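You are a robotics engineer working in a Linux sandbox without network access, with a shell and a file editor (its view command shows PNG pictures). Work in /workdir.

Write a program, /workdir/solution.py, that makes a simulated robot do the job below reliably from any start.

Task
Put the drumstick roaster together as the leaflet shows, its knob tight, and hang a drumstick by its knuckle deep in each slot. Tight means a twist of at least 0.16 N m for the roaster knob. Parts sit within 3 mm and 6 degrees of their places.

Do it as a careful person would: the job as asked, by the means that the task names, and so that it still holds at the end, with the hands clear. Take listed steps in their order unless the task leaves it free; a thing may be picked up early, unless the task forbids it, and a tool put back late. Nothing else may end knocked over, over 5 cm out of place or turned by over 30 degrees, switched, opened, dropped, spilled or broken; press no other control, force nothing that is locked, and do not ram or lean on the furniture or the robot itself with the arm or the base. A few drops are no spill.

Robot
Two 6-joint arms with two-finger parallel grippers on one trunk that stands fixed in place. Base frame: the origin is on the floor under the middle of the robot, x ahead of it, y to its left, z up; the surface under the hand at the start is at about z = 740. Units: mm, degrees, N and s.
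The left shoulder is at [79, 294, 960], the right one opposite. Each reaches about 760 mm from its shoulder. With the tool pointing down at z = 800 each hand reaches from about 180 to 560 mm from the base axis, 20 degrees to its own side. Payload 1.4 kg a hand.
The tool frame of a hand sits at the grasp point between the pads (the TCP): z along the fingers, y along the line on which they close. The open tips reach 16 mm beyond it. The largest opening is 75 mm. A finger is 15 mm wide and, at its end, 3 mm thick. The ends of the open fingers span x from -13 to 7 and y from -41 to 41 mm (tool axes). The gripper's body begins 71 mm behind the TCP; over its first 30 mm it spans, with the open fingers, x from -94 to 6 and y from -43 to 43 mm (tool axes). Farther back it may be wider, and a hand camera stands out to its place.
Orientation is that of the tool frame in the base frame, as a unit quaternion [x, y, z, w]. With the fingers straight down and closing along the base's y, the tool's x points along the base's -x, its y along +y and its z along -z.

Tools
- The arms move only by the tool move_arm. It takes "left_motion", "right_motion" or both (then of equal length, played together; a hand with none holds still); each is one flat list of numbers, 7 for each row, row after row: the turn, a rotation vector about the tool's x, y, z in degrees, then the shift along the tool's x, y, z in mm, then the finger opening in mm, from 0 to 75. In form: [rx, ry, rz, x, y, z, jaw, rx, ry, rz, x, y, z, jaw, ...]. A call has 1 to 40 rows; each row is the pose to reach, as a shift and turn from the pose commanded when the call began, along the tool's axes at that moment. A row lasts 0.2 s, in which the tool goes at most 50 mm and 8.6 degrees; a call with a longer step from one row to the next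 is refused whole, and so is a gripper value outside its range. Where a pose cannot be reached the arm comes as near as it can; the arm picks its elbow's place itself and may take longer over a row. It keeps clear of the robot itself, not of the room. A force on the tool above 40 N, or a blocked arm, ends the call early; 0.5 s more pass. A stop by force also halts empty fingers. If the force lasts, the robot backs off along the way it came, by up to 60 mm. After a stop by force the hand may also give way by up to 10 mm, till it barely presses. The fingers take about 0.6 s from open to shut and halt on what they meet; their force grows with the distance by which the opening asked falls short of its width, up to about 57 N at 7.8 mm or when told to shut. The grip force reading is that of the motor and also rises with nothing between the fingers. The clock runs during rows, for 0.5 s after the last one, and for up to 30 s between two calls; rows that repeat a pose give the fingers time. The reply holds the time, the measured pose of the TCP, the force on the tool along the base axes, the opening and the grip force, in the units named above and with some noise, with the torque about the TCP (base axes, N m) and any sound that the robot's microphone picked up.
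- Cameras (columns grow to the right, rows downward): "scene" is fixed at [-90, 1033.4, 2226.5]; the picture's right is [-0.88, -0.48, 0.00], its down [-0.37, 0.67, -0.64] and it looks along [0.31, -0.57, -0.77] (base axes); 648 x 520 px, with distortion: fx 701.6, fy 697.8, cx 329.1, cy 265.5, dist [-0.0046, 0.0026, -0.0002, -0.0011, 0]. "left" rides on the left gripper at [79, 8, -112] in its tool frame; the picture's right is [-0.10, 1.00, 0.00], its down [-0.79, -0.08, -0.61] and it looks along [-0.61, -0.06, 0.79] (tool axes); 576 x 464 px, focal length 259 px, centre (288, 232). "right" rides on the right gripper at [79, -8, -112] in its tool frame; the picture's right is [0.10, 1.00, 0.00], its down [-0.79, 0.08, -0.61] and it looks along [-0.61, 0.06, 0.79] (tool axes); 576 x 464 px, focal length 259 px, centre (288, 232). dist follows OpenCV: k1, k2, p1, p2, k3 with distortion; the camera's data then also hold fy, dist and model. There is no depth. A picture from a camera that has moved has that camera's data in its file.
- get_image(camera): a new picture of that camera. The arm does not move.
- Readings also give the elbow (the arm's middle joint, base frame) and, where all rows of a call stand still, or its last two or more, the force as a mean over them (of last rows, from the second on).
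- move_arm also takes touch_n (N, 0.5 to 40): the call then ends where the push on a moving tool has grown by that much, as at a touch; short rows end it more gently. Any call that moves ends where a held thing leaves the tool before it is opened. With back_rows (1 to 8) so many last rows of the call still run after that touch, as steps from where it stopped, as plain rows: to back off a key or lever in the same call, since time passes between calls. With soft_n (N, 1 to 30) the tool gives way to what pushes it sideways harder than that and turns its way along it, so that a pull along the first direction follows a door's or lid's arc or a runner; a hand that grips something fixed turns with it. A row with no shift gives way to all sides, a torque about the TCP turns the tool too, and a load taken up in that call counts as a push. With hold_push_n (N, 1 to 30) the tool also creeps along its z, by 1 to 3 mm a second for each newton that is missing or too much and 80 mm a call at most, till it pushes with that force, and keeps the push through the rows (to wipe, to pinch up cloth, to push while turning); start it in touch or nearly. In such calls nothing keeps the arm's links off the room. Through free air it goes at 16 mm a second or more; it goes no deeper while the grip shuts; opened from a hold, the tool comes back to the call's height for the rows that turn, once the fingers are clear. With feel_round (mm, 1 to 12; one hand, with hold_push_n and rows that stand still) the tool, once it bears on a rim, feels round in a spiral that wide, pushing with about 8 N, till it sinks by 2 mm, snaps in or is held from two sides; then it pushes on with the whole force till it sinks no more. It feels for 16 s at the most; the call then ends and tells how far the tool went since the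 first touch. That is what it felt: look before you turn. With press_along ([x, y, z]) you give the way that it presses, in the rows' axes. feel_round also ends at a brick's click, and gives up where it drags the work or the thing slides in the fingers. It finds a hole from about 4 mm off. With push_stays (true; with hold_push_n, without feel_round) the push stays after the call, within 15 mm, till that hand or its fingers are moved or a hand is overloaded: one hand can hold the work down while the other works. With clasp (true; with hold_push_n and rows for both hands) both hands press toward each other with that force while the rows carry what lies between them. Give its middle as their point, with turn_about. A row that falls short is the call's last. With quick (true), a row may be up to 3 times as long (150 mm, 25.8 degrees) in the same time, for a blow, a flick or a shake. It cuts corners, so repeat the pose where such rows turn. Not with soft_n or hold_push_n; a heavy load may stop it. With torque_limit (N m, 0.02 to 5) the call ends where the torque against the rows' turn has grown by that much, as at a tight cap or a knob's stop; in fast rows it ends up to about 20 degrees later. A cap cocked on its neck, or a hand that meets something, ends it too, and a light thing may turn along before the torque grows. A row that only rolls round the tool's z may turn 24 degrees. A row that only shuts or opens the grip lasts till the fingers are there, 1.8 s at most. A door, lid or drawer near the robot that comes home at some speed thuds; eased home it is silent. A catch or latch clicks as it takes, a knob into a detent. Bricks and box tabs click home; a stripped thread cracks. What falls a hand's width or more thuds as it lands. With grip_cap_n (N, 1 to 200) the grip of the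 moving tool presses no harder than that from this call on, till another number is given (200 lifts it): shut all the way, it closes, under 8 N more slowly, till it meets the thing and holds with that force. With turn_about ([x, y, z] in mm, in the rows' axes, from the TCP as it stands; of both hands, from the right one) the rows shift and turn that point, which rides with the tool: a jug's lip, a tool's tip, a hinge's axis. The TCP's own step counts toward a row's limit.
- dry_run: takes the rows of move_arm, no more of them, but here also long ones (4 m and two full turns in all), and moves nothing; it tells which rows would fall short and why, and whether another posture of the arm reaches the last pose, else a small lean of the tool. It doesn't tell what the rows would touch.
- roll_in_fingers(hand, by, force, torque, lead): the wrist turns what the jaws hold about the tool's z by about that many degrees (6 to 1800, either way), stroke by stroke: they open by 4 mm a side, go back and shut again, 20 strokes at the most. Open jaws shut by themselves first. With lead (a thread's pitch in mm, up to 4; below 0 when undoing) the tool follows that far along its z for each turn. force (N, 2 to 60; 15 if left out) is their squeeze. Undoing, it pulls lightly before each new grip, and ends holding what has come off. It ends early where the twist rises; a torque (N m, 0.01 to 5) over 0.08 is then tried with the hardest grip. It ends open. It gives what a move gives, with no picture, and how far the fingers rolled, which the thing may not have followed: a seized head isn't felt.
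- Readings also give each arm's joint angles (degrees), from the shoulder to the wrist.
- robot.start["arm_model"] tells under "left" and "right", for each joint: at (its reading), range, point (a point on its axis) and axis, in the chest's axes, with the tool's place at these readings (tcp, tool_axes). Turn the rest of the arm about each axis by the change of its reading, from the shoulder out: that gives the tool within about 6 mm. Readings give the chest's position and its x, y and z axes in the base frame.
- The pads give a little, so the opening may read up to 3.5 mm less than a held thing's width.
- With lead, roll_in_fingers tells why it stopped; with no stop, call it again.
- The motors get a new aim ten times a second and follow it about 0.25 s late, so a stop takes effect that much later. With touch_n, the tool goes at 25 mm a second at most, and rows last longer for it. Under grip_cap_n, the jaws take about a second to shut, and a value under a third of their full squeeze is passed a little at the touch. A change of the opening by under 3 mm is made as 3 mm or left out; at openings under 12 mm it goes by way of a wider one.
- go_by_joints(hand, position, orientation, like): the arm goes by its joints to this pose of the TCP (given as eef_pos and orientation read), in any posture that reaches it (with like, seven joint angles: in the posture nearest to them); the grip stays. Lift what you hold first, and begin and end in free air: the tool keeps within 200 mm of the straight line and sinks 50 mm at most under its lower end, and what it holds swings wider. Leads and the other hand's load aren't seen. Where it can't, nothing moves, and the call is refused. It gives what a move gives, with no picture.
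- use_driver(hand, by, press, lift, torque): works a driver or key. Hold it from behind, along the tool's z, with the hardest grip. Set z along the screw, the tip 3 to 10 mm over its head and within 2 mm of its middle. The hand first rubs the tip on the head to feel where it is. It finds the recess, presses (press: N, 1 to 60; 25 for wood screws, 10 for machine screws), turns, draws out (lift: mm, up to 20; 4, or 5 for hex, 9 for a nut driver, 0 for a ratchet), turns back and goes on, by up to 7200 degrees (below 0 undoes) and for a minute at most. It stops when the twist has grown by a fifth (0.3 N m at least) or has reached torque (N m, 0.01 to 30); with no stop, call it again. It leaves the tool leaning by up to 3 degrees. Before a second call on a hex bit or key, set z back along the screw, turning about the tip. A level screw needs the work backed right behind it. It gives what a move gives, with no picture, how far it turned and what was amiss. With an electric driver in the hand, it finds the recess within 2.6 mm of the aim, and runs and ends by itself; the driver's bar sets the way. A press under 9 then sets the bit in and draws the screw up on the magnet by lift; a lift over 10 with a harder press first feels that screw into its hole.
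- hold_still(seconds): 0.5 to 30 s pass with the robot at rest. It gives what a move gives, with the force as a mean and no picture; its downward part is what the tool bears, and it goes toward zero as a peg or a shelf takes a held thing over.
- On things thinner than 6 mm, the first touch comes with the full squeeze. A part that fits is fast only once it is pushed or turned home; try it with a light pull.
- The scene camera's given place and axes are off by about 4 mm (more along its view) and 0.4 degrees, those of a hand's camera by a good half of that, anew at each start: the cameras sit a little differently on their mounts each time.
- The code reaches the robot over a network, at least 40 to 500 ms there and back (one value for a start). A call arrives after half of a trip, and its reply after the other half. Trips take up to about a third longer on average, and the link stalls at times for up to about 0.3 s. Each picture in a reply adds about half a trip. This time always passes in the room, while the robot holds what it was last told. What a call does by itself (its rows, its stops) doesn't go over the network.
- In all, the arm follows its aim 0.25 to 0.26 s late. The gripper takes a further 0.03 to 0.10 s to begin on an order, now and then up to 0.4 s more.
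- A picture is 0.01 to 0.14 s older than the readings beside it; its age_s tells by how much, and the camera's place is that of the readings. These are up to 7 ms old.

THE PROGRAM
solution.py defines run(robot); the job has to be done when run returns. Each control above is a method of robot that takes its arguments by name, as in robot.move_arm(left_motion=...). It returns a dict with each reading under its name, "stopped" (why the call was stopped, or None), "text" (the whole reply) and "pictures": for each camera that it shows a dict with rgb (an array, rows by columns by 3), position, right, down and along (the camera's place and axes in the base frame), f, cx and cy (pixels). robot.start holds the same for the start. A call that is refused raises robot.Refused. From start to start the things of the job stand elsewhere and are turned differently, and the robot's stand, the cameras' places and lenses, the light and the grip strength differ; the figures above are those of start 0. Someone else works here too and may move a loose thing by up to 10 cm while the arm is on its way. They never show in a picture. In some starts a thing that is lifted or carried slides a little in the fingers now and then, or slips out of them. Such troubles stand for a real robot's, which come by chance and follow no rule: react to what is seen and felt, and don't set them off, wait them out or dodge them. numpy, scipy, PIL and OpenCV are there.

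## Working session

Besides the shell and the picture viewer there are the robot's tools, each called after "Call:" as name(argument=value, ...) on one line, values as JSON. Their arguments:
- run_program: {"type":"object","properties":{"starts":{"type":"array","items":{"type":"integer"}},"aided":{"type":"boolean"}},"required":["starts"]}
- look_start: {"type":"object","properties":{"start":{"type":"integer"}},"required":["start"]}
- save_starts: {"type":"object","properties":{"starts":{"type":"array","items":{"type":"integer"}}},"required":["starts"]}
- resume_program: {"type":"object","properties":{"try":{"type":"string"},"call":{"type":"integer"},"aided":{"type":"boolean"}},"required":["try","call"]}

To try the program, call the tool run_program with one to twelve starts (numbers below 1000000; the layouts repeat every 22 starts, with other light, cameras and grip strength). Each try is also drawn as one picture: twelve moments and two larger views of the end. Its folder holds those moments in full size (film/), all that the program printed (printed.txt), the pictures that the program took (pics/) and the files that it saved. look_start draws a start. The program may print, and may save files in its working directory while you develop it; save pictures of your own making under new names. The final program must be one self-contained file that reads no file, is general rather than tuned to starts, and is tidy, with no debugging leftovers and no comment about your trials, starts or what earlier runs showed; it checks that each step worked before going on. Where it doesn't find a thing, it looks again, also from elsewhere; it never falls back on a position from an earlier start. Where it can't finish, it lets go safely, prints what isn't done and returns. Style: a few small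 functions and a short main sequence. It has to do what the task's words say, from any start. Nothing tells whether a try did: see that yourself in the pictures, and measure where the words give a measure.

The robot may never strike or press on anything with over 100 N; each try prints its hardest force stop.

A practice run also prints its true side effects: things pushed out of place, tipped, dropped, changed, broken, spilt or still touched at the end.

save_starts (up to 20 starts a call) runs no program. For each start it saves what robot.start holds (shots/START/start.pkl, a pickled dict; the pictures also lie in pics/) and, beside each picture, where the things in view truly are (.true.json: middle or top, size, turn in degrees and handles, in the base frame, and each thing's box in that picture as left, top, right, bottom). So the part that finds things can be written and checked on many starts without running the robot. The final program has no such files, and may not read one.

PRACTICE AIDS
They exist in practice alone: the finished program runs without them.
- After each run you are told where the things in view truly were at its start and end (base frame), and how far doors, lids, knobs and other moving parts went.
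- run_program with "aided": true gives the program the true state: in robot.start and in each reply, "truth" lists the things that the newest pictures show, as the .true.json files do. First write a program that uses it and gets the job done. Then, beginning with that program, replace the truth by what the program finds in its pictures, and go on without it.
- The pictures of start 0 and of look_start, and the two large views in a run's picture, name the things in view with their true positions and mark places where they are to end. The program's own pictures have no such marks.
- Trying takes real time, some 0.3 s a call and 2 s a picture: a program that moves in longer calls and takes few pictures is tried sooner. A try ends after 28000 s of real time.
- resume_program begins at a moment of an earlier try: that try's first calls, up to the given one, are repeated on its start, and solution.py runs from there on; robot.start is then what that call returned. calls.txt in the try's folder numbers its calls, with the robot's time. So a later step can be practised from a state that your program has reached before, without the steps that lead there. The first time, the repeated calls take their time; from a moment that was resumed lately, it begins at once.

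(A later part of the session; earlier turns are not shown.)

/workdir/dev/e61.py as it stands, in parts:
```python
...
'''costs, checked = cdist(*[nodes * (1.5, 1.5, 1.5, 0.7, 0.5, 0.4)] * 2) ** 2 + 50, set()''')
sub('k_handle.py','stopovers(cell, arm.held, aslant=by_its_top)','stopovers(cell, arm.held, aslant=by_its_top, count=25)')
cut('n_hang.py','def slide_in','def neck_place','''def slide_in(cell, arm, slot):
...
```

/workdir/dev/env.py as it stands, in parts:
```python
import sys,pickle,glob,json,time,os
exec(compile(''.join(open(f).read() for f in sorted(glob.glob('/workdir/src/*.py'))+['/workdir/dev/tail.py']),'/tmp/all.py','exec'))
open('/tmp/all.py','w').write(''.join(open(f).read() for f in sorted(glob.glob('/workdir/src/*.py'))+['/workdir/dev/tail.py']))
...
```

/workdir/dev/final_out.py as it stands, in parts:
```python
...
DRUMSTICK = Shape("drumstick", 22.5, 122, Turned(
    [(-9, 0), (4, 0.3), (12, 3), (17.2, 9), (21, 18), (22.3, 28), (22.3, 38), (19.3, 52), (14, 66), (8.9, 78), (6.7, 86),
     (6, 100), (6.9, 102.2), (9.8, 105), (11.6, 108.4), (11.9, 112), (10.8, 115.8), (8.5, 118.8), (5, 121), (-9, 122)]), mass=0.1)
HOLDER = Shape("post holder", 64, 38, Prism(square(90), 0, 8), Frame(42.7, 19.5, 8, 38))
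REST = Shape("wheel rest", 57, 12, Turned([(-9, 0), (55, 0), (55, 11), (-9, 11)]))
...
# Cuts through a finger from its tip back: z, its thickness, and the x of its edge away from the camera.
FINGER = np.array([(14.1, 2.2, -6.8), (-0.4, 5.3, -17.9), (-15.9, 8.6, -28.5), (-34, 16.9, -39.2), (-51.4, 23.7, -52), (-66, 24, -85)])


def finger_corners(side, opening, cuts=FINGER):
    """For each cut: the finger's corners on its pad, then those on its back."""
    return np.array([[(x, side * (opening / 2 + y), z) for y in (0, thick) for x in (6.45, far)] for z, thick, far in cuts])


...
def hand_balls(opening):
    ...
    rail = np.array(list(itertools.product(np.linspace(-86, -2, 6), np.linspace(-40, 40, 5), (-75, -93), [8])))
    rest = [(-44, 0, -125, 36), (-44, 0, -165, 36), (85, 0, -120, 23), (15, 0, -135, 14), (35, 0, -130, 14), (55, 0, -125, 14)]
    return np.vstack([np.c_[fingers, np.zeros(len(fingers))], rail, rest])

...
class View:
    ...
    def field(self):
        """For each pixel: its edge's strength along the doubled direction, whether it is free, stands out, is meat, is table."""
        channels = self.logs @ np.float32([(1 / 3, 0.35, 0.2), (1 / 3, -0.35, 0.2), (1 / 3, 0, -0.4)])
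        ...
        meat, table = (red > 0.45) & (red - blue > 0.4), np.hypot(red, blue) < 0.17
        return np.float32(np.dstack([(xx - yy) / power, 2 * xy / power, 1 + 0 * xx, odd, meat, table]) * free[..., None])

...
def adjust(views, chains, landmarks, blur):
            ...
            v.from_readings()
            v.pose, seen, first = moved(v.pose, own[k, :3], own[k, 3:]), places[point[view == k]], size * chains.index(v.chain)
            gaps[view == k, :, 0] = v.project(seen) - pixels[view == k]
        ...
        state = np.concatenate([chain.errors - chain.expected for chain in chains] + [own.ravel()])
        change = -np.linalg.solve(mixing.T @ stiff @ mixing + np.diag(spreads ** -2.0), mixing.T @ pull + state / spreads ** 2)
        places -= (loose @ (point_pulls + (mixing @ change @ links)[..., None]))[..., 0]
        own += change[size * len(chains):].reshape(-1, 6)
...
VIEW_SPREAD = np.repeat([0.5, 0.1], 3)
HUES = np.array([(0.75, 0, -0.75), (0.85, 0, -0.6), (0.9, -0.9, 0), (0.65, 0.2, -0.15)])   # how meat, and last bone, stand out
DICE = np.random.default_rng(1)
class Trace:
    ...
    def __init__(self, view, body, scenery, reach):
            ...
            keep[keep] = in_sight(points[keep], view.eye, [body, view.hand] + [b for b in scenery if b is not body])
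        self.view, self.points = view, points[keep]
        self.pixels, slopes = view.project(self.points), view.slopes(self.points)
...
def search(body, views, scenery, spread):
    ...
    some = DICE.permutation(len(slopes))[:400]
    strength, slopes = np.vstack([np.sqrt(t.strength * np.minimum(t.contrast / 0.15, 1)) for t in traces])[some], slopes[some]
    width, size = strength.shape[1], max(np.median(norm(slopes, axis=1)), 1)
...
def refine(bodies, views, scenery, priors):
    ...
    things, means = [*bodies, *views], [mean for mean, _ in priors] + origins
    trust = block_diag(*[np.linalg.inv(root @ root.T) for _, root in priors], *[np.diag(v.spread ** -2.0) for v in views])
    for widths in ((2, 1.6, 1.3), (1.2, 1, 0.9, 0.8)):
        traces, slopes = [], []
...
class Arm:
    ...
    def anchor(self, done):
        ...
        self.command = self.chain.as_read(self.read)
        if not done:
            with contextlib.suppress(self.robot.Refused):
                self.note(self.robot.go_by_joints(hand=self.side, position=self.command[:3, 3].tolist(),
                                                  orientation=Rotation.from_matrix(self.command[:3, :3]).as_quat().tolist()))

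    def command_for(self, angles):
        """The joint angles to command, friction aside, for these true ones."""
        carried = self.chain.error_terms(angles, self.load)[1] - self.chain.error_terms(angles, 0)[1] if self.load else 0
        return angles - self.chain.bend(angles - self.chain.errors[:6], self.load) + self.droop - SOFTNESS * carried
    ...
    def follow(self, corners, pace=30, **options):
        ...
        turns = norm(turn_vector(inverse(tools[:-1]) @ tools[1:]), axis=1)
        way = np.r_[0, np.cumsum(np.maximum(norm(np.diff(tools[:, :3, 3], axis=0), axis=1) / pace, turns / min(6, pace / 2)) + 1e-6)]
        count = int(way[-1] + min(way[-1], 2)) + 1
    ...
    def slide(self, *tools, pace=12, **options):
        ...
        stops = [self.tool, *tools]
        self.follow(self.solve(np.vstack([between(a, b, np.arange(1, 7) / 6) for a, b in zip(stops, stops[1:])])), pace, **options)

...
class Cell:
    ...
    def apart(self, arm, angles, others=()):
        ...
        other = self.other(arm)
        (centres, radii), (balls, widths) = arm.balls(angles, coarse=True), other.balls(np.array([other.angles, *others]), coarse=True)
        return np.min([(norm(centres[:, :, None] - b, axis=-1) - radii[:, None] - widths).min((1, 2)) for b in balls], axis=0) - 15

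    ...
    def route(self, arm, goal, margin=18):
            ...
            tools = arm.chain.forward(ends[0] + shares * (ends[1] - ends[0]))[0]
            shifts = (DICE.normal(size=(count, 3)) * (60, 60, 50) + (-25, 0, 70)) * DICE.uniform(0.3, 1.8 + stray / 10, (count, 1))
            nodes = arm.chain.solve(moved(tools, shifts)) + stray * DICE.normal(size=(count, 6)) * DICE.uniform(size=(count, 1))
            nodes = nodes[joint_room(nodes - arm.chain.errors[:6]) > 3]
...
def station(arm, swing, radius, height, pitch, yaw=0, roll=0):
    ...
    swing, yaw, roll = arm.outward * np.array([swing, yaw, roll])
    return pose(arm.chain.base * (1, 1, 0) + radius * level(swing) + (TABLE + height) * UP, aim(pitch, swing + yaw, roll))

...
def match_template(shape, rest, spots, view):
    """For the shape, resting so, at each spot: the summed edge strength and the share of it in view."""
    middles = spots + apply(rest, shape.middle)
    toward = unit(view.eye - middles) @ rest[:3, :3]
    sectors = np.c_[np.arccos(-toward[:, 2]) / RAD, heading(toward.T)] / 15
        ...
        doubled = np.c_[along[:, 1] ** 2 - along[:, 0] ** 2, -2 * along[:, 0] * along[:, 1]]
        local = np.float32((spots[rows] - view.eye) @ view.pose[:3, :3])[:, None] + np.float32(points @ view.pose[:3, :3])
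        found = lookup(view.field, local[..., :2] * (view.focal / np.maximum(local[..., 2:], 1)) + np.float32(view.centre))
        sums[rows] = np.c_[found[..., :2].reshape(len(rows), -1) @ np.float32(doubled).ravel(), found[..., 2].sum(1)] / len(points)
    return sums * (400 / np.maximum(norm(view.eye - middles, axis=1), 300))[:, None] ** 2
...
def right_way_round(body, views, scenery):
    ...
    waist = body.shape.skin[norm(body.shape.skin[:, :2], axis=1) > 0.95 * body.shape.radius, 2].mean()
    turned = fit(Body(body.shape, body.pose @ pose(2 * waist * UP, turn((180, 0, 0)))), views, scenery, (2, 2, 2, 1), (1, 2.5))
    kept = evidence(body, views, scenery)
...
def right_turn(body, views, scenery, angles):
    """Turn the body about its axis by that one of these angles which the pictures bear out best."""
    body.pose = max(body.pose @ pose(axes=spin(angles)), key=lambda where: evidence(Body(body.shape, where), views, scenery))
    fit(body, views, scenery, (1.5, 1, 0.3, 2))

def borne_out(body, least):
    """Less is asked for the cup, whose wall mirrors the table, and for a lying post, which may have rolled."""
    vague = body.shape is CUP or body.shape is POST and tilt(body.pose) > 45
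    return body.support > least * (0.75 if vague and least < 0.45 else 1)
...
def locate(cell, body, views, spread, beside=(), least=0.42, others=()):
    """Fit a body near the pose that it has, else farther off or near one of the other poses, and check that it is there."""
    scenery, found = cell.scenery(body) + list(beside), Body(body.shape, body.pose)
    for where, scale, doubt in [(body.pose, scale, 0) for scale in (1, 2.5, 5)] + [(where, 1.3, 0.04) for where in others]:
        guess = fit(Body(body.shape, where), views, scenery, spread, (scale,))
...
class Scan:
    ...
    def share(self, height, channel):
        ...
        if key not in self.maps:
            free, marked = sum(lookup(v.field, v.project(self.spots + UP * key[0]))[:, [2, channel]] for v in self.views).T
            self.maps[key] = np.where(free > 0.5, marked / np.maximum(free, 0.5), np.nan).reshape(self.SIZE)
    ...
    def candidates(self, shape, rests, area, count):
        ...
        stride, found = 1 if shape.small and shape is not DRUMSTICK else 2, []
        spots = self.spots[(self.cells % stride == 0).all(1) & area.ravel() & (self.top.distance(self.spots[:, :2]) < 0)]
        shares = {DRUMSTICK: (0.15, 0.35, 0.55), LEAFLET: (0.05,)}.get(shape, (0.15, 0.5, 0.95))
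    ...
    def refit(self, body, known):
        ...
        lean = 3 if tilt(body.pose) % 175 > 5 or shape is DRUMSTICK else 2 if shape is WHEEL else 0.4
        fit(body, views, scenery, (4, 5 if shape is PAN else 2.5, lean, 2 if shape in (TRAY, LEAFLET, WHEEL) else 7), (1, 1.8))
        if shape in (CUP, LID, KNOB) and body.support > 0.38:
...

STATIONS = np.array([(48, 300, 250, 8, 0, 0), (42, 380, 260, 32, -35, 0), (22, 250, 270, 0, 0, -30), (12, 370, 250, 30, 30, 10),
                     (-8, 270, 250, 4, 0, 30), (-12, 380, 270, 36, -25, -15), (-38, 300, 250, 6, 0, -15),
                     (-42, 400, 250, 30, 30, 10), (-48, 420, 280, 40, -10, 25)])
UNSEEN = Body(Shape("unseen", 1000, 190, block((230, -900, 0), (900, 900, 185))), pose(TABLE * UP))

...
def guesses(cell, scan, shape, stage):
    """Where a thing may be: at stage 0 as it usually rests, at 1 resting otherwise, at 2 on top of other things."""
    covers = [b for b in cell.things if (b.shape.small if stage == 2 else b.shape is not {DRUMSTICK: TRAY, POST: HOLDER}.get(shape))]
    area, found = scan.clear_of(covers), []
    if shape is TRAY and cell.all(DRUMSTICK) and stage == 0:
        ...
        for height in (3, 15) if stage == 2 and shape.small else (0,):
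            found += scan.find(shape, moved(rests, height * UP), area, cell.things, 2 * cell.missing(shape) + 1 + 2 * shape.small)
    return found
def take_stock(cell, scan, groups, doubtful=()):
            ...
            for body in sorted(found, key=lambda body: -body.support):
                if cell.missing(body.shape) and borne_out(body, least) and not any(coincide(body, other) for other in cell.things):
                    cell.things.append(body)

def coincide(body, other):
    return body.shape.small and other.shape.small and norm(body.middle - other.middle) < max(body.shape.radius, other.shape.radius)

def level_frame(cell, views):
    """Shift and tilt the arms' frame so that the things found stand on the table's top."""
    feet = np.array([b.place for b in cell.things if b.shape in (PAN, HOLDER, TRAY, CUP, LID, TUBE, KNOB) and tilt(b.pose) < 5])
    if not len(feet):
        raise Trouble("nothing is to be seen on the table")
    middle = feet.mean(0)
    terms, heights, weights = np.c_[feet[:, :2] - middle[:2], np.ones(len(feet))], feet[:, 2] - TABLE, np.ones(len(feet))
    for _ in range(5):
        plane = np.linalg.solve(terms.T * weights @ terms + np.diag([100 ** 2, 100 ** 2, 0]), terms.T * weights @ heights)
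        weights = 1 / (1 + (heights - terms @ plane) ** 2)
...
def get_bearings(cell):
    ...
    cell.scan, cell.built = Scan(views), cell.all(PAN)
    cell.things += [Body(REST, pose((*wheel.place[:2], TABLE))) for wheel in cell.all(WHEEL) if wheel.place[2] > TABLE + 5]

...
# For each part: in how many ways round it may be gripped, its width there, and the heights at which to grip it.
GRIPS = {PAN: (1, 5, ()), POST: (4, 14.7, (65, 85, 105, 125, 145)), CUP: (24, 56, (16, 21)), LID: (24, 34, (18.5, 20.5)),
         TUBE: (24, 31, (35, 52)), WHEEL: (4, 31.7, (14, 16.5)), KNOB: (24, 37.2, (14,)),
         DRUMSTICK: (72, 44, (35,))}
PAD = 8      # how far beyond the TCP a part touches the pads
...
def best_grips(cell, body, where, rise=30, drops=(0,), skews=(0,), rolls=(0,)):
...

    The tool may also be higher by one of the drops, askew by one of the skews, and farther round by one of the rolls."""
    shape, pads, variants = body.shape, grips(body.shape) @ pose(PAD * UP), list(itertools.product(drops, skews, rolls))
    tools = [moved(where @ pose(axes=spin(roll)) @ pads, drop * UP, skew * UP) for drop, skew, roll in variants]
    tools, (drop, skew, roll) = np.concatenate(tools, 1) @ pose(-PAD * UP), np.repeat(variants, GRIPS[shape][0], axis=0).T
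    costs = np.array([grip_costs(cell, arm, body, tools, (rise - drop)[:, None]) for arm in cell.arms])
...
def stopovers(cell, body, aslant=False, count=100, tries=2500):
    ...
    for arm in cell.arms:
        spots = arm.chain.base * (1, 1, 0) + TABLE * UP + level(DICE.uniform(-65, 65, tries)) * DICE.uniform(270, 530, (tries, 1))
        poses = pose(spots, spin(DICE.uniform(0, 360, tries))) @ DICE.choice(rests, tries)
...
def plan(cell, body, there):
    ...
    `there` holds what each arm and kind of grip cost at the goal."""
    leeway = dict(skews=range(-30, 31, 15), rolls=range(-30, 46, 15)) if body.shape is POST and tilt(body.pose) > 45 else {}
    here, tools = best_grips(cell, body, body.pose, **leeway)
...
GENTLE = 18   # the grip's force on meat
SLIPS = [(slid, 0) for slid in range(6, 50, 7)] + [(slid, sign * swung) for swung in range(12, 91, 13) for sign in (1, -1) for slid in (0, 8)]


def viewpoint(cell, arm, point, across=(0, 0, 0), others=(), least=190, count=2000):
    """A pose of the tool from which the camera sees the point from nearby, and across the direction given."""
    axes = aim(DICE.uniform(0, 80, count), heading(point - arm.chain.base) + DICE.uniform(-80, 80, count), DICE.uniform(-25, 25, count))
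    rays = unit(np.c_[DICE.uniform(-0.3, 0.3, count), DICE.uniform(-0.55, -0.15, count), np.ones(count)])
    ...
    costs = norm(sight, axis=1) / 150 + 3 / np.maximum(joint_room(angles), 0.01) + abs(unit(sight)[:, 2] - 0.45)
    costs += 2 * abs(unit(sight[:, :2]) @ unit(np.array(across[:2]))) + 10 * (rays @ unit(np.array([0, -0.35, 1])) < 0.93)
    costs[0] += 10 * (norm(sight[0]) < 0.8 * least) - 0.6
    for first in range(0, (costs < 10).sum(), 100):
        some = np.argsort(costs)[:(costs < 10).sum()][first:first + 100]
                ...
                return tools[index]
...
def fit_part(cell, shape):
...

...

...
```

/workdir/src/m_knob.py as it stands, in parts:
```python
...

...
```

```bash
cd /workdir/dev && cp -r ../src /tmp/src_before && cat > t62.py <<'E'
from env import *
_LOG=open('/dev/null','w')
import hashlib
def h(*a): return hashlib.md5(np.concatenate([np.ravel(x) for x in a]).round(2).tobytes()).hexdigest()[:8]
d='/workdir/runs/041_start91/'
cell,_,_=load(d+'cp_38.pkl'); views=cell.scan.views
calibrate(views[:8]); print('cal',h(cell.left.chain.errors))
s=Scan(views); cell.things=[]; take_stock(cell,s,GROUPS[:2]+[[HOLDER],[TUBE]]); level_frame(cell,views); print('stock',h(*[b.pose for b in cell.things]))
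print('stick',h(*[b.pose for b in s.find(DRUMSTICK,RESTS[DRUMSTICK][0],s.clear_of([]),[],2)]),h(*[b.pose for b in s.find(CUP,RESTS[CUP][0],s.clear_of([]),[],1)]))
for cp,step in ((38,0),(563,0)):
    m=Mock(3); cell,_,_=load(d+f'cp_{cp}.pkl',m)
    for a in cell.arms: m.T[a.side]=a.command
    if cp==38:
        body=cell.the(POST); there=best_grips(cell,body,cell.the(PAN).pose@pose(7.5*UP),48)[0]; arm,tool,_=plan(cell,body,there)
        print('plan',h(tool),h(stopovers(cell,body)),h(viewpoint(cell,arm,body.middle)))
        cell.go(arm,tool@pose(-BACK*UP)); arm.slide(tool); print('go',h(arm.command)); cell.go(arm,station(arm,-40,300,100,20)); print('go',h(arm.command),m.n)
        print([n for n,_ in to_do(cell)][:8])
    else:
        c=best_slot(cell,cell.right,set(range(8))-set(hanging(cell))); print('slot',c[0],c[1])
        st=[b for b in cell.all(DRUMSTICK) if b not in hanging(cell).values()][0]; t=best_grips(cell,st,st.pose); tool=t[1][0,t[0][0].argmin()]
        cell.left.held,cell.left.hold=st,inverse(tool)@st.pose; print('meet',h(*meeting(cell,cell.left,cell.right,c[2])),h(np.array(SLIPS)))
E
python t62.py > /tmp/q0.txt 2>&1; cat /tmp/q0.txt
python - <<'E'
from ed import *
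sub('c_parts','''    [(-9, 0), (4, 0.3), (12, 3), (17.2, 9), (21, 18), (22.3, 28), (22.3, 38), (19.3, 52), (14, 66), (8.9, 78), (6.7, 86),
     (6, 100), (6.9, 102.2), (9.8, 105), (11.6, 108.4), (11.9, 112), (10.8, 115.8), (8.5, 118.8), (5, 121), (-9, 122)]), mass=0.1)''',
'''    [(-9, 0), (4, 0.3), (12, 3), (17.2, 9), (21, 18), (22.3, 28), (22.3, 38), (19.3, 52), (14, 66), (8.9, 78),
     (6.7, 86), (6, 100), (6.9, 102.2), (9.8, 105), (11.6, 108.4), (11.9, 112), (10.8, 115.8), (8.5, 118.8),
     (5, 121), (-9, 122)]), mass=0.1)''')
sub('c_parts','(-15.9, 8.6, -28.5), (-34,','(-15.9, 8.6, -28.5),\n                   (-34,')
sub('c_parts','for x in (6.45, far)] for z,','for x in (6.45, far)]\n                     for z,')
sub('c_parts','(85, 0, -120, 23), (15,','(85, 0, -120, 23),\n            (15,')
sub('e_view','''"""For each pixel: its edge's strength along the doubled direction, whether it is free, stands out, is meat, is table."""''','''"""For each pixel: its edge as a vector at twice its angle; whether it is free, stands out, is meat, is table."""''')
sub('e_view','''"""For each pixel: its edge as a vector at twice its angle; whether it is free, stands out, is meat, is table."""''','''"""For each pixel: its edge (a vector at twice its angle), and whether it is free, odd, meat and table."""''')
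sub('e_view','''        return np.float32(np.dstack([(xx - yy) / power, 2 * xy / power, 1 + 0 * xx, odd, meat, table]) * free[..., None])''','''        layers = np.dstack([(xx - yy) / power, 2 * xy / power, 1 + 0 * xx, odd, meat, table])
        return np.float32(layers * free[..., None])''')
sub('e_view','''            v.pose, seen, first = moved(v.pose, own[k, :3], own[k, 3:]), places[point[view == k]], size * chains.index(v.chain)''','''            v.pose = moved(v.pose, own[k, :3], own[k, 3:])
            seen, first = places[point[view == k]], size * chains.index(v.chain)''')
sub('e_view','np.diag(spreads ** -2.0), mixing.T @ pull','np.diag(spreads ** -2.0),\n                                  mixing.T @ pull')
sub('f_fit','''HUES = np.array([(0.75, 0, -0.75), (0.85, 0, -0.6), (0.9, -0.9, 0), (0.65, 0.2, -0.15)])   # how meat, and last bone, stand out''','''# Mixes of red, green and blue in which meat stands out; in the last one, bone does.
HUES = np.array([(0.75, 0, -0.75), (0.85, 0, -0.6), (0.9, -0.9, 0), (0.65, 0.2, -0.15)])''')
sub('f_fit','''    strength, slopes = np.vstack([np.sqrt(t.strength * np.minimum(t.contrast / 0.15, 1)) for t in traces])[some], slopes[some]''','''    strength = np.vstack([np.sqrt(t.strength * np.minimum(t.contrast / 0.15, 1)) for t in traces])
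    strength, slopes = strength[some], slopes[some]''')
sub('f_fit','for _, root in priors], *[np.diag','for _, root in priors],\n                       *[np.diag')
sub('f_fit','        self.view, self.points = view, points[keep]','        self.points = points[keep]')
sub('g_arm','''        if not done:
            with contextlib.suppress(self.robot.Refused):
                self.note(self.robot.go_by_joints(hand=self.side, position=self.command[:3, 3].tolist(),
                                                  orientation=Rotation.from_matrix(self.command[:3, :3]).as_quat().tolist()))''','''        if not done:
            place, axes = self.command[:3, 3].tolist(), Rotation.from_matrix(self.command[:3, :3]).as_quat().tolist()
            with contextlib.suppress(self.robot.Refused):
                self.note(self.robot.go_by_joints(hand=self.side, position=place, orientation=axes))''')
sub('g_arm','''        carried = self.chain.error_terms(angles, self.load)[1] - self.chain.error_terms(angles, 0)[1] if self.load else 0''','''        terms = self.chain.error_terms
        carried = terms(angles, self.load)[1] - terms(angles, 0)[1] if self.load else 0''')
sub('g_arm','''        way = np.r_[0, np.cumsum(np.maximum(norm(np.diff(tools[:, :3, 3], axis=0), axis=1) / pace, turns / min(6, pace / 2)) + 1e-6)]''','''        shifts = norm(np.diff(tools[:, :3, 3], axis=0), axis=1)
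        way = np.r_[0, np.cumsum(np.maximum(shifts / pace, turns / min(6, pace / 2)) + 1e-6)]''')
sub('g_arm','''        self.follow(self.solve(np.vstack([between(a, b, np.arange(1, 7) / 6) for a, b in zip(stops, stops[1:])])), pace, **options)''','''        way = np.vstack([between(a, b, np.arange(1, 7) / 6) for a, b in zip(stops, stops[1:])])
        self.follow(self.solve(way), pace, **options)''')
sub('h_cell','''        (centres, radii), (balls, widths) = arm.balls(angles, coarse=True), other.balls(np.array([other.angles, *others]), coarse=True)
        return np.min([(norm(centres[:, :, None] - b, axis=-1) - radii[:, None] - widths).min((1, 2)) for b in balls], axis=0) - 15''','''        centres, radii = arm.balls(angles, coarse=True)
        balls, widths = other.balls(np.array([other.angles, *others]), coarse=True)
        gaps = [(norm(centres[:, :, None] - b, axis=-1) - radii[:, None] - widths).min((1, 2)) for b in balls]
        return np.min(gaps, axis=0) - 15''')
sub('h_cell','''            shifts = (DICE.normal(size=(count, 3)) * (60, 60, 50) + (-25, 0, 70)) * DICE.uniform(0.3, 1.8 + stray / 10, (count, 1))
            nodes = arm.chain.solve(moved(tools, shifts)) + stray * DICE.normal(size=(count, 6)) * DICE.uniform(size=(count, 1))''','''            shifts = DICE.normal(size=(count, 3)) * (60, 60, 50) + (-25, 0, 70)
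            nodes = arm.chain.solve(moved(tools, shifts * DICE.uniform(0.3, 1.8 + stray / 10, (count, 1))))
            nodes += stray * DICE.normal(size=(count, 6)) * DICE.uniform(size=(count, 1))''')
sub('h_cell','''    return pose(arm.chain.base * (1, 1, 0) + radius * level(swing) + (TABLE + height) * UP, aim(pitch, swing + yaw, roll))''','''    place = arm.chain.base * (1, 1, 0) + radius * level(swing) + (TABLE + height) * UP
    return pose(place, aim(pitch, swing + yaw, roll))''')
sub('i_find','''        local = np.float32((spots[rows] - view.eye) @ view.pose[:3, :3])[:, None] + np.float32(points @ view.pose[:3, :3])
        found = lookup(view.field, local[..., :2] * (view.focal / np.maximum(local[..., 2:], 1)) + np.float32(view.centre))
        sums[rows] = np.c_[found[..., :2].reshape(len(rows), -1) @ np.float32(doubled).ravel(), found[..., 2].sum(1)] / len(points)''','''        local = np.float32((spots[rows] - view.eye) @ axes)[:, None] + np.float32(points @ axes)
        found = lookup(view.field, local[..., :2] * (view.focal / np.maximum(local[..., 2:], 1)) + centre)
        strength = found[..., :2].reshape(len(rows), -1) @ np.float32(doubled).ravel()
        sums[rows] = np.c_[strength, found[..., 2].sum(1)] / len(points)''')
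sub('i_find','''    middles = spots + apply(rest, shape.middle)
''','''    middles, axes, centre = spots + apply(rest, shape.middle), view.pose[:3, :3], np.float32(view.centre)
''')
sub('i_find','''    turned = fit(Body(body.shape, body.pose @ pose(2 * waist * UP, turn((180, 0, 0)))), views, scenery, (2, 2, 2, 1), (1, 2.5))''','''    turned = Body(body.shape, body.pose @ pose(2 * waist * UP, turn((180, 0, 0))))
    fit(turned, views, scenery, (2, 2, 2, 1), (1, 2.5))''')
sub('i_find','''    body.pose = max(body.pose @ pose(axes=spin(angles)), key=lambda where: evidence(Body(body.shape, where), views, scenery))''','''    poses = body.pose @ pose(axes=spin(angles))
    body.pose = max(poses, key=lambda where: evidence(Body(body.shape, where), views, scenery))''')
sub('i_find','''"""Fit a body near the pose that it has, else farther off or near one of the other poses, and check that it is there."""''','''"""Fit a body near its pose, else farther off or near one of the other poses, and check that it is there."""''')
sub('i_find','''    for where, scale, doubt in [(body.pose, scale, 0) for scale in (1, 2.5, 5)] + [(where, 1.3, 0.04) for where in others]:''','''    tries = [(body.pose, scale, 0) for scale in (1, 2.5, 5)] + [(where, 1.3, 0.04) for where in others]
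    for where, scale, doubt in tries:''')
sub('i_find','''            free, marked = sum(lookup(v.field, v.project(self.spots + UP * key[0]))[:, [2, channel]] for v in self.views).T''','''            points = self.spots + UP * key[0]
            free, marked = sum(lookup(v.field, v.project(points))[:, [2, channel]] for v in self.views).T''')
sub('i_find','''        spots = self.spots[(self.cells % stride == 0).all(1) & area.ravel() & (self.top.distance(self.spots[:, :2]) < 0)]''','''        on_top = self.top.distance(self.spots[:, :2]) < 0
        spots = self.spots[(self.cells % stride == 0).all(1) & area.ravel() & on_top]''')
sub('i_find','''        fit(body, views, scenery, (4, 5 if shape is PAN else 2.5, lean, 2 if shape in (TRAY, LEAFLET, WHEEL) else 7), (1, 1.8))''','''        twist = 2 if shape in (TRAY, LEAFLET, WHEEL) else 7
        fit(body, views, scenery, (4, 5 if shape is PAN else 2.5, lean, twist), (1, 1.8))''')
cut('i_find','STATIONS = ','UNSEEN = ','''# Where the table is looked at from: swing, radius, height, pitch, yaw and roll of the tool.
STATIONS = np.array([(48, 300, 250, 8, 0, 0), (42, 380, 260, 32, -35, 0), (22, 250, 270, 0, 0, -30),
                     (12, 370, 250, 30, 30, 10), (-8, 270, 250, 4, 0, 30), (-12, 380, 270, 36, -25, -15),
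                     (-38, 300, 250, 6, 0, -15), (-42, 400, 250, 30, 30, 10), (-48, 420, 280, 40, -10, 25)])
''')
sub('i_find','''    covers = [b for b in cell.things if (b.shape.small if stage == 2 else b.shape is not {DRUMSTICK: TRAY, POST: HOLDER}.get(shape))]
    area, found = scan.clear_of(covers), []''','''    stand, count = {DRUMSTICK: TRAY, POST: HOLDER}.get(shape), 2 * cell.missing(shape) + 1 + 2 * shape.small
    covers = [b for b in cell.things if (b.shape.small if stage == 2 else b.shape is not stand)]
    area, found = scan.clear_of(covers), []''')
sub('i_find','cell.things, 2 * cell.missing(shape) + 1 + 2 * shape.small)','cell.things, count)')
sub('i_find','''borne_out(body, least) and not any(coincide(body, other) for other in cell.things):''','''borne_out(body, least) and not known_already(cell, body):''')
sub('i_find','''def coincide(body, other):
    return body.shape.small and other.shape.small and norm(body.middle - other.middle) < max(body.shape.radius, other.shape.radius)''','''def known_already(cell, body):
    """Whether a small body is in the place of another that is known."""
    return body.shape.small and any(norm(body.middle - other.middle) < max(body.shape.radius, other.shape.radius)
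                                    for other in cell.things if other.shape.small)''')
sub('o_main','not any(coincide(best, other) for other in cell.things)','not known_already(cell, best)')
sub('i_find','''    feet = np.array([b.place for b in cell.things if b.shape in (PAN, HOLDER, TRAY, CUP, LID, TUBE, KNOB) and tilt(b.pose) < 5])''','''    flat_footed = PAN, HOLDER, TRAY, CUP, LID, TUBE, KNOB
    feet = np.array([body.place for body in cell.things if body.shape in flat_footed and tilt(body.pose) < 5])''')
sub('i_find','''    middle = feet.mean(0)
    terms, heights, weights = np.c_[feet[:, :2] - middle[:2], np.ones(len(feet))], feet[:, 2] - TABLE, np.ones(len(feet))''','''    middle, heights, weights = feet.mean(0), feet[:, 2] - TABLE, np.ones(len(feet))
    terms = np.c_[feet[:, :2] - middle[:2], np.ones(len(feet))]''')
sub('i_find','np.diag([100 ** 2, 100 ** 2, 0])','np.diag([1e4, 1e4, 0])')
sub('i_find','''Body(REST, pose((*wheel.place[:2], TABLE))) for wheel in cell.all(WHEEL) if wheel.place[2] > TABLE + 5]''','''Body(REST, pose((*w.place[:2], TABLE))) for w in cell.all(WHEEL) if w.place[2] > TABLE + 5]''')
sub('j_grip','''CUP: (24, 56, (16, 21)), LID: (24, 34, (18.5, 20.5)),
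         TUBE: (24, 31, (35, 52)), WHEEL: (4, 31.7, (14, 16.5)), KNOB: (24, 37.2, (14,)),
         DRUMSTICK''','''CUP: (24, 56, (16, 21)),
         LID: (24, 34, (18.5, 20.5)), TUBE: (24, 31, (35, 52)), WHEEL: (4, 31.7, (14, 16.5)),
         KNOB: (24, 37.2, (14,)), DRUMSTICK''')
sub('j_grip','''askew by one of the skews, and farther round by one of the rolls."""''','''askew by one of the skews, or round by one of the rolls."""''')
sub('j_grip','''    tools, (drop, skew, roll) = np.concatenate(tools, 1) @ pose(-PAD * UP), np.repeat(variants, GRIPS[shape][0], axis=0).T''','''    tools = np.concatenate(tools, 1) @ pose(-PAD * UP)
    drop, skew, roll = np.repeat(variants, GRIPS[shape][0], axis=0).T''')
sub('j_grip','''        spots = arm.chain.base * (1, 1, 0) + TABLE * UP + level(DICE.uniform(-65, 65, tries)) * DICE.uniform(270, 530, (tries, 1))''','''        reaches = level(DICE.uniform(-65, 65, tries)) * DICE.uniform(270, 530, (tries, 1))
        spots = arm.chain.base * (1, 1, 0) + TABLE * UP + reaches''')
sub('j_grip','''    leeway = dict(skews=range(-30, 31, 15), rolls=range(-30, 46, 15)) if body.shape is POST and tilt(body.pose) > 45 else {}''','''    leeway = dict(skews=range(-30, 31, 15), rolls=range(-30, 46, 15)) if lying_post(body) else {}''')
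sub('i_find','''def borne_out(body, least):''','''def lying_post(body):
    return body.shape is POST and tilt(body.pose) > 45


def borne_out(body, least):''')
sub('i_find','vague = body.shape is CUP or body.shape is POST and tilt(body.pose) > 45','vague = body.shape is CUP or lying_post(body)')
sub('k_handle','''SLIPS = [(slid, 0) for slid in range(6, 50, 7)] + [(slid, sign''','''SLIPS = [(slid, 0) for slid in range(6, 50, 7)]
SLIPS += [(slid, sign''')
sub('k_handle','''    axes = aim(DICE.uniform(0, 80, count), heading(point - arm.chain.base) + DICE.uniform(-80, 80, count), DICE.uniform(-25, 25, count))''','''    pitches, yaws, rolls = (DICE.uniform(*span, count) for span in ((0, 80), (-80, 80), (-25, 25)))
    axes = aim(pitches, heading(point - arm.chain.base) + yaws, rolls)''')
sub('k_handle','''unit(np.array(across[:2]))) + 10 * (rays''','''unit(np.array(across[:2])))
    costs += 10 * (rays''')
sub('k_handle','''            if in_sight(point[None] + 25 * unit(sight[index]), point + sight[index], cell.things + [cell.other(arm).hand])[0]:''','''            if in_sight(point[None] + 25 * unit(sight[index]), point + sight[index], scenery)[0]:''')
sub('k_handle','''    costs[0] += 10 * (norm(sight[0]) < 0.8 * least) - 0.6
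''','''    costs[0] += 10 * (norm(sight[0]) < 0.8 * least) - 0.6
    scenery = cell.things + [cell.other(arm).hand]
''')
sub('l_build','''    arm = fetch(cell, part, best_grips(cell, part, goal, rise, drops)[0], over + 20 - now[2] if norm(now[:2]) < 8 else 40)''','''    lift = over + 20 - now[2] if norm(now[:2]) < 8 else 40    # it may be stuck part of the way down
    arm = fetch(cell, part, best_grips(cell, part, goal, rise, drops)[0], lift)''')
sub('m_knob','''"""Find the wheel, or the post before the wheel is on, and with it the other parts; both have some play in the pan."""''','''"""Find the wheel, or the post before the wheel is on, and with it the other parts; both have play in the pan."""''')
sub('m_knob','def stroke_poses(cell, arm, wheel)','def stroke_poses(arm, wheel)')
import re
p='/workdir/src/m_knob.py'; s=open(p).read().replace('stroke_poses(cell, arm, wheel)','stroke_poses(arm, wheel)'); open(p,'w').write(s)
sub('n_hang','''    return wheel.pose @ pose(np.multiply.outer(radius, level(360 / SLOTS * slot)) + np.multiply.outer(4 - NECK + raised, UP), spin(turned))''','''    """The pose of a drumstick that hangs in the slot, or in line with it, this far from the post."""
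    place = np.multiply.outer(radius, level(360 / SLOTS * slot)) + (4 - NECK + raised) * UP
    return wheel.pose @ pose(place, spin(turned))''')
sub('n_hang','''        taking = pose(places, aim(15 + freedom / 2 + 0.6 * pitches, heading((places - taker.chain.base).T) + yaws, rolls))[:, None]''','''        axes = aim(15 + freedom / 2 + 0.6 * pitches, heading((places - taker.chain.base).T) + yaws, rolls)
        taking = pose(places, axes)[:, None]''')
sub('n_hang','''BACK * UP)], 1)) for arm, tools in''','''BACK * UP)], 1))
                 for arm, tools in''')
sub('n_hang','''            if (min(cell.room(arm, angles[k], OPEN, [giver.held]).min() for arm, angles in zip((giver, taker), stops)) > 25
                    and gap_between(giver, stops[0][k, :1], taker, stops[1][k]) > 42 - 0.3 * freedom''','''            rooms = [cell.room(arm, angles[k], OPEN, [giver.held]) for arm, angles in zip((giver, taker), stops)]
            if (np.min(rooms) > 25 and gap_between(giver, stops[0][k, :1], taker, stops[1][k]) > 42 - 0.3 * freedom''')
sub('n_hang','''sees the slot's mouth, and leaves room for this pose of the arm's tool."""''','''sees the slot's mouth, leaving room for this pose of the tool."""''')
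sub('n_hang','''"""Line the drumstick up with the slot and push it in; the arm and the post give way, so the aim lies beyond the end."""''','''"""Line the drumstick up with the slot and push it in; arm and post give way, so the aim is beyond the end."""''')
sub('n_hang','''"""The slot that the arm serves next, so as to keep the wheel balanced: its cost, the slot, the grip and the way round."""
    wheel, grips_there, ways = cell.the(WHEEL), knuckle_grip(np.arange(15, 50, 7.5)), level(np.arange(SLOTS) * 360 / SLOTS)''','''"""The slot that the arm serves next, keeping the wheel balanced: the cost, the slot, the grip, the way round."""
    wheel, grips_there = cell.the(WHEEL), knuckle_grip(np.arange(15, 50, 7.5))
    ways = level(np.arange(SLOTS) * 360 / SLOTS)''')
sub('n_hang','''    arm.slide(*in_slot(wheel, slot, np.array([depth(wheel, stick), OUTSIDE + 15]), RAISED, turned) @ inverse(arm.hold), pace=4)''','''    way_out = in_slot(wheel, slot, np.array([depth(wheel, stick), OUTSIDE + 15]), RAISED, turned)
    arm.slide(*way_out @ inverse(arm.hold), pace=4)''')
sub('o_main','''    lost = [body for body in cell.scenery(*cell.built, *cell.all(REST))
            if cell.scan.refit(body, cell.things).support < (0.33 if body in hung else 0.56 if body.shape.small else 0.5)]''','''    loose = [cell.scan.refit(body, cell.things) for body in cell.scenery(*cell.built, *cell.all(REST))]
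    lost = [body for body in loose if body.support < (0.33 if body in hung else 0.56 if body.shape.small else 0.5)]''')
sub('o_main','''    steps = [(f"fit the {shape.name}", functools.partial(fit_part, cell, shape)) for shape in list(SEATS)[max(len(cell.built) - 1, 0):]]''','''    parts = list(SEATS)[max(len(cell.built) - 1, 0):]
    steps = [(f"fit the {shape.name}", functools.partial(fit_part, cell, shape)) for shape in parts]''')
sub('o_main','''functools.partial(hang_deeper, cell, slot)) for slot in hung if slot not in deep]''','''functools.partial(hang_deeper, cell, k)) for k in hung if k not in deep]''')
E
python final.py; python t62.py > /tmp/q1.txt 2>&1; diff /tmp/q0.txt /tmp/q1.txt && echo same; grep -nE '^.{121,}$' final_out.py
```

```text
cal a68539cb
Traceback (most recent call last):
  File "/workdir/dev/t62.py", line 8, in <module>
    s=Scan(views); cell.things=[]; take_stock(cell,s,GROUPS[:2]+[[HOLDER],[TUBE]]); level_frame(cell,views); print('stock',h(*[b.pose for b in cell.things]))
                                                     ~~~~~~~~~~^~~~~~~~~~~~~~~~~~
TypeError: can only concatenate tuple (not "list") to tuple
undefined []
unused names ['run']
unused attrs set()
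unused in edges {'eye'}
unused in edges {'eye'}
2158 lines; >120: 0 max 120 functions 211
longest [(35, 'route'), (31, 'adjust'), (30, 'fit_part'), (28, '__init__'), (27, 'refine'), (24, 'hand_over'), (23, 'search'), (23, 'plan_draw'), (21, 'stroke'), (21, 'slide_in')]
same
```

```bash
cd /workdir/dev && sed -i "s#glob.glob('/workdir/src/\*.py')#glob.glob(os.environ.get('SRC','/workdir/src')+'/*.py')#g" env.py && sed -i 's/GROUPS\[:2\]+\[\[HOLDER\],\[TUBE\]\]/[*GROUPS[:2],[HOLDER],[TUBE]]/' t62.py && (SRC=/tmp/src_before python t62.py > /tmp/q0.txt 2>&1 & python t62.py > /tmp/q1.txt 2>&1; wait); cat /tmp/q1.txt; diff /tmp/q0.txt /tmp/q1.txt && echo same
```

```text
cal a68539cb
stock 37835b20
stick f90a84ce 544036a0
 PLAN roaster post right 7.38 tool z [ 0.42  0.39 -0.82] at [ 557.68 -456.88  752.75] None
plan 900be717 c7d1346e ab8e1e96
go ff9fd35e
go 5232ded5 3
['fit the roaster post', 'fit the smoke cup', 'fit the smoke cup lid', 'fit the spacer tube', 'fit the slotted wheel', 'fit the roaster knob', 'tighten the knob', 'hang a drumstick']
slot 0.7137510151431248 4
 meeting 40 1.66 26.49 [483.03  36.56 917.4 ] [-12.  36.  33. -38. -55.  33.] [34. 34. -5. 19.  7. 30.] tilt 25.69
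meet 86976fcd 9f234dab
same
```

```bash
cd /workdir && df -h . | tail -1 && rm -rf runs/036_* runs/039_* && dev/build.sh dev/x1.py && cp -r src /tmp/src_042
```

```text
/dev/vda        252G   45G   37G  55% /
2275 solution.py
```

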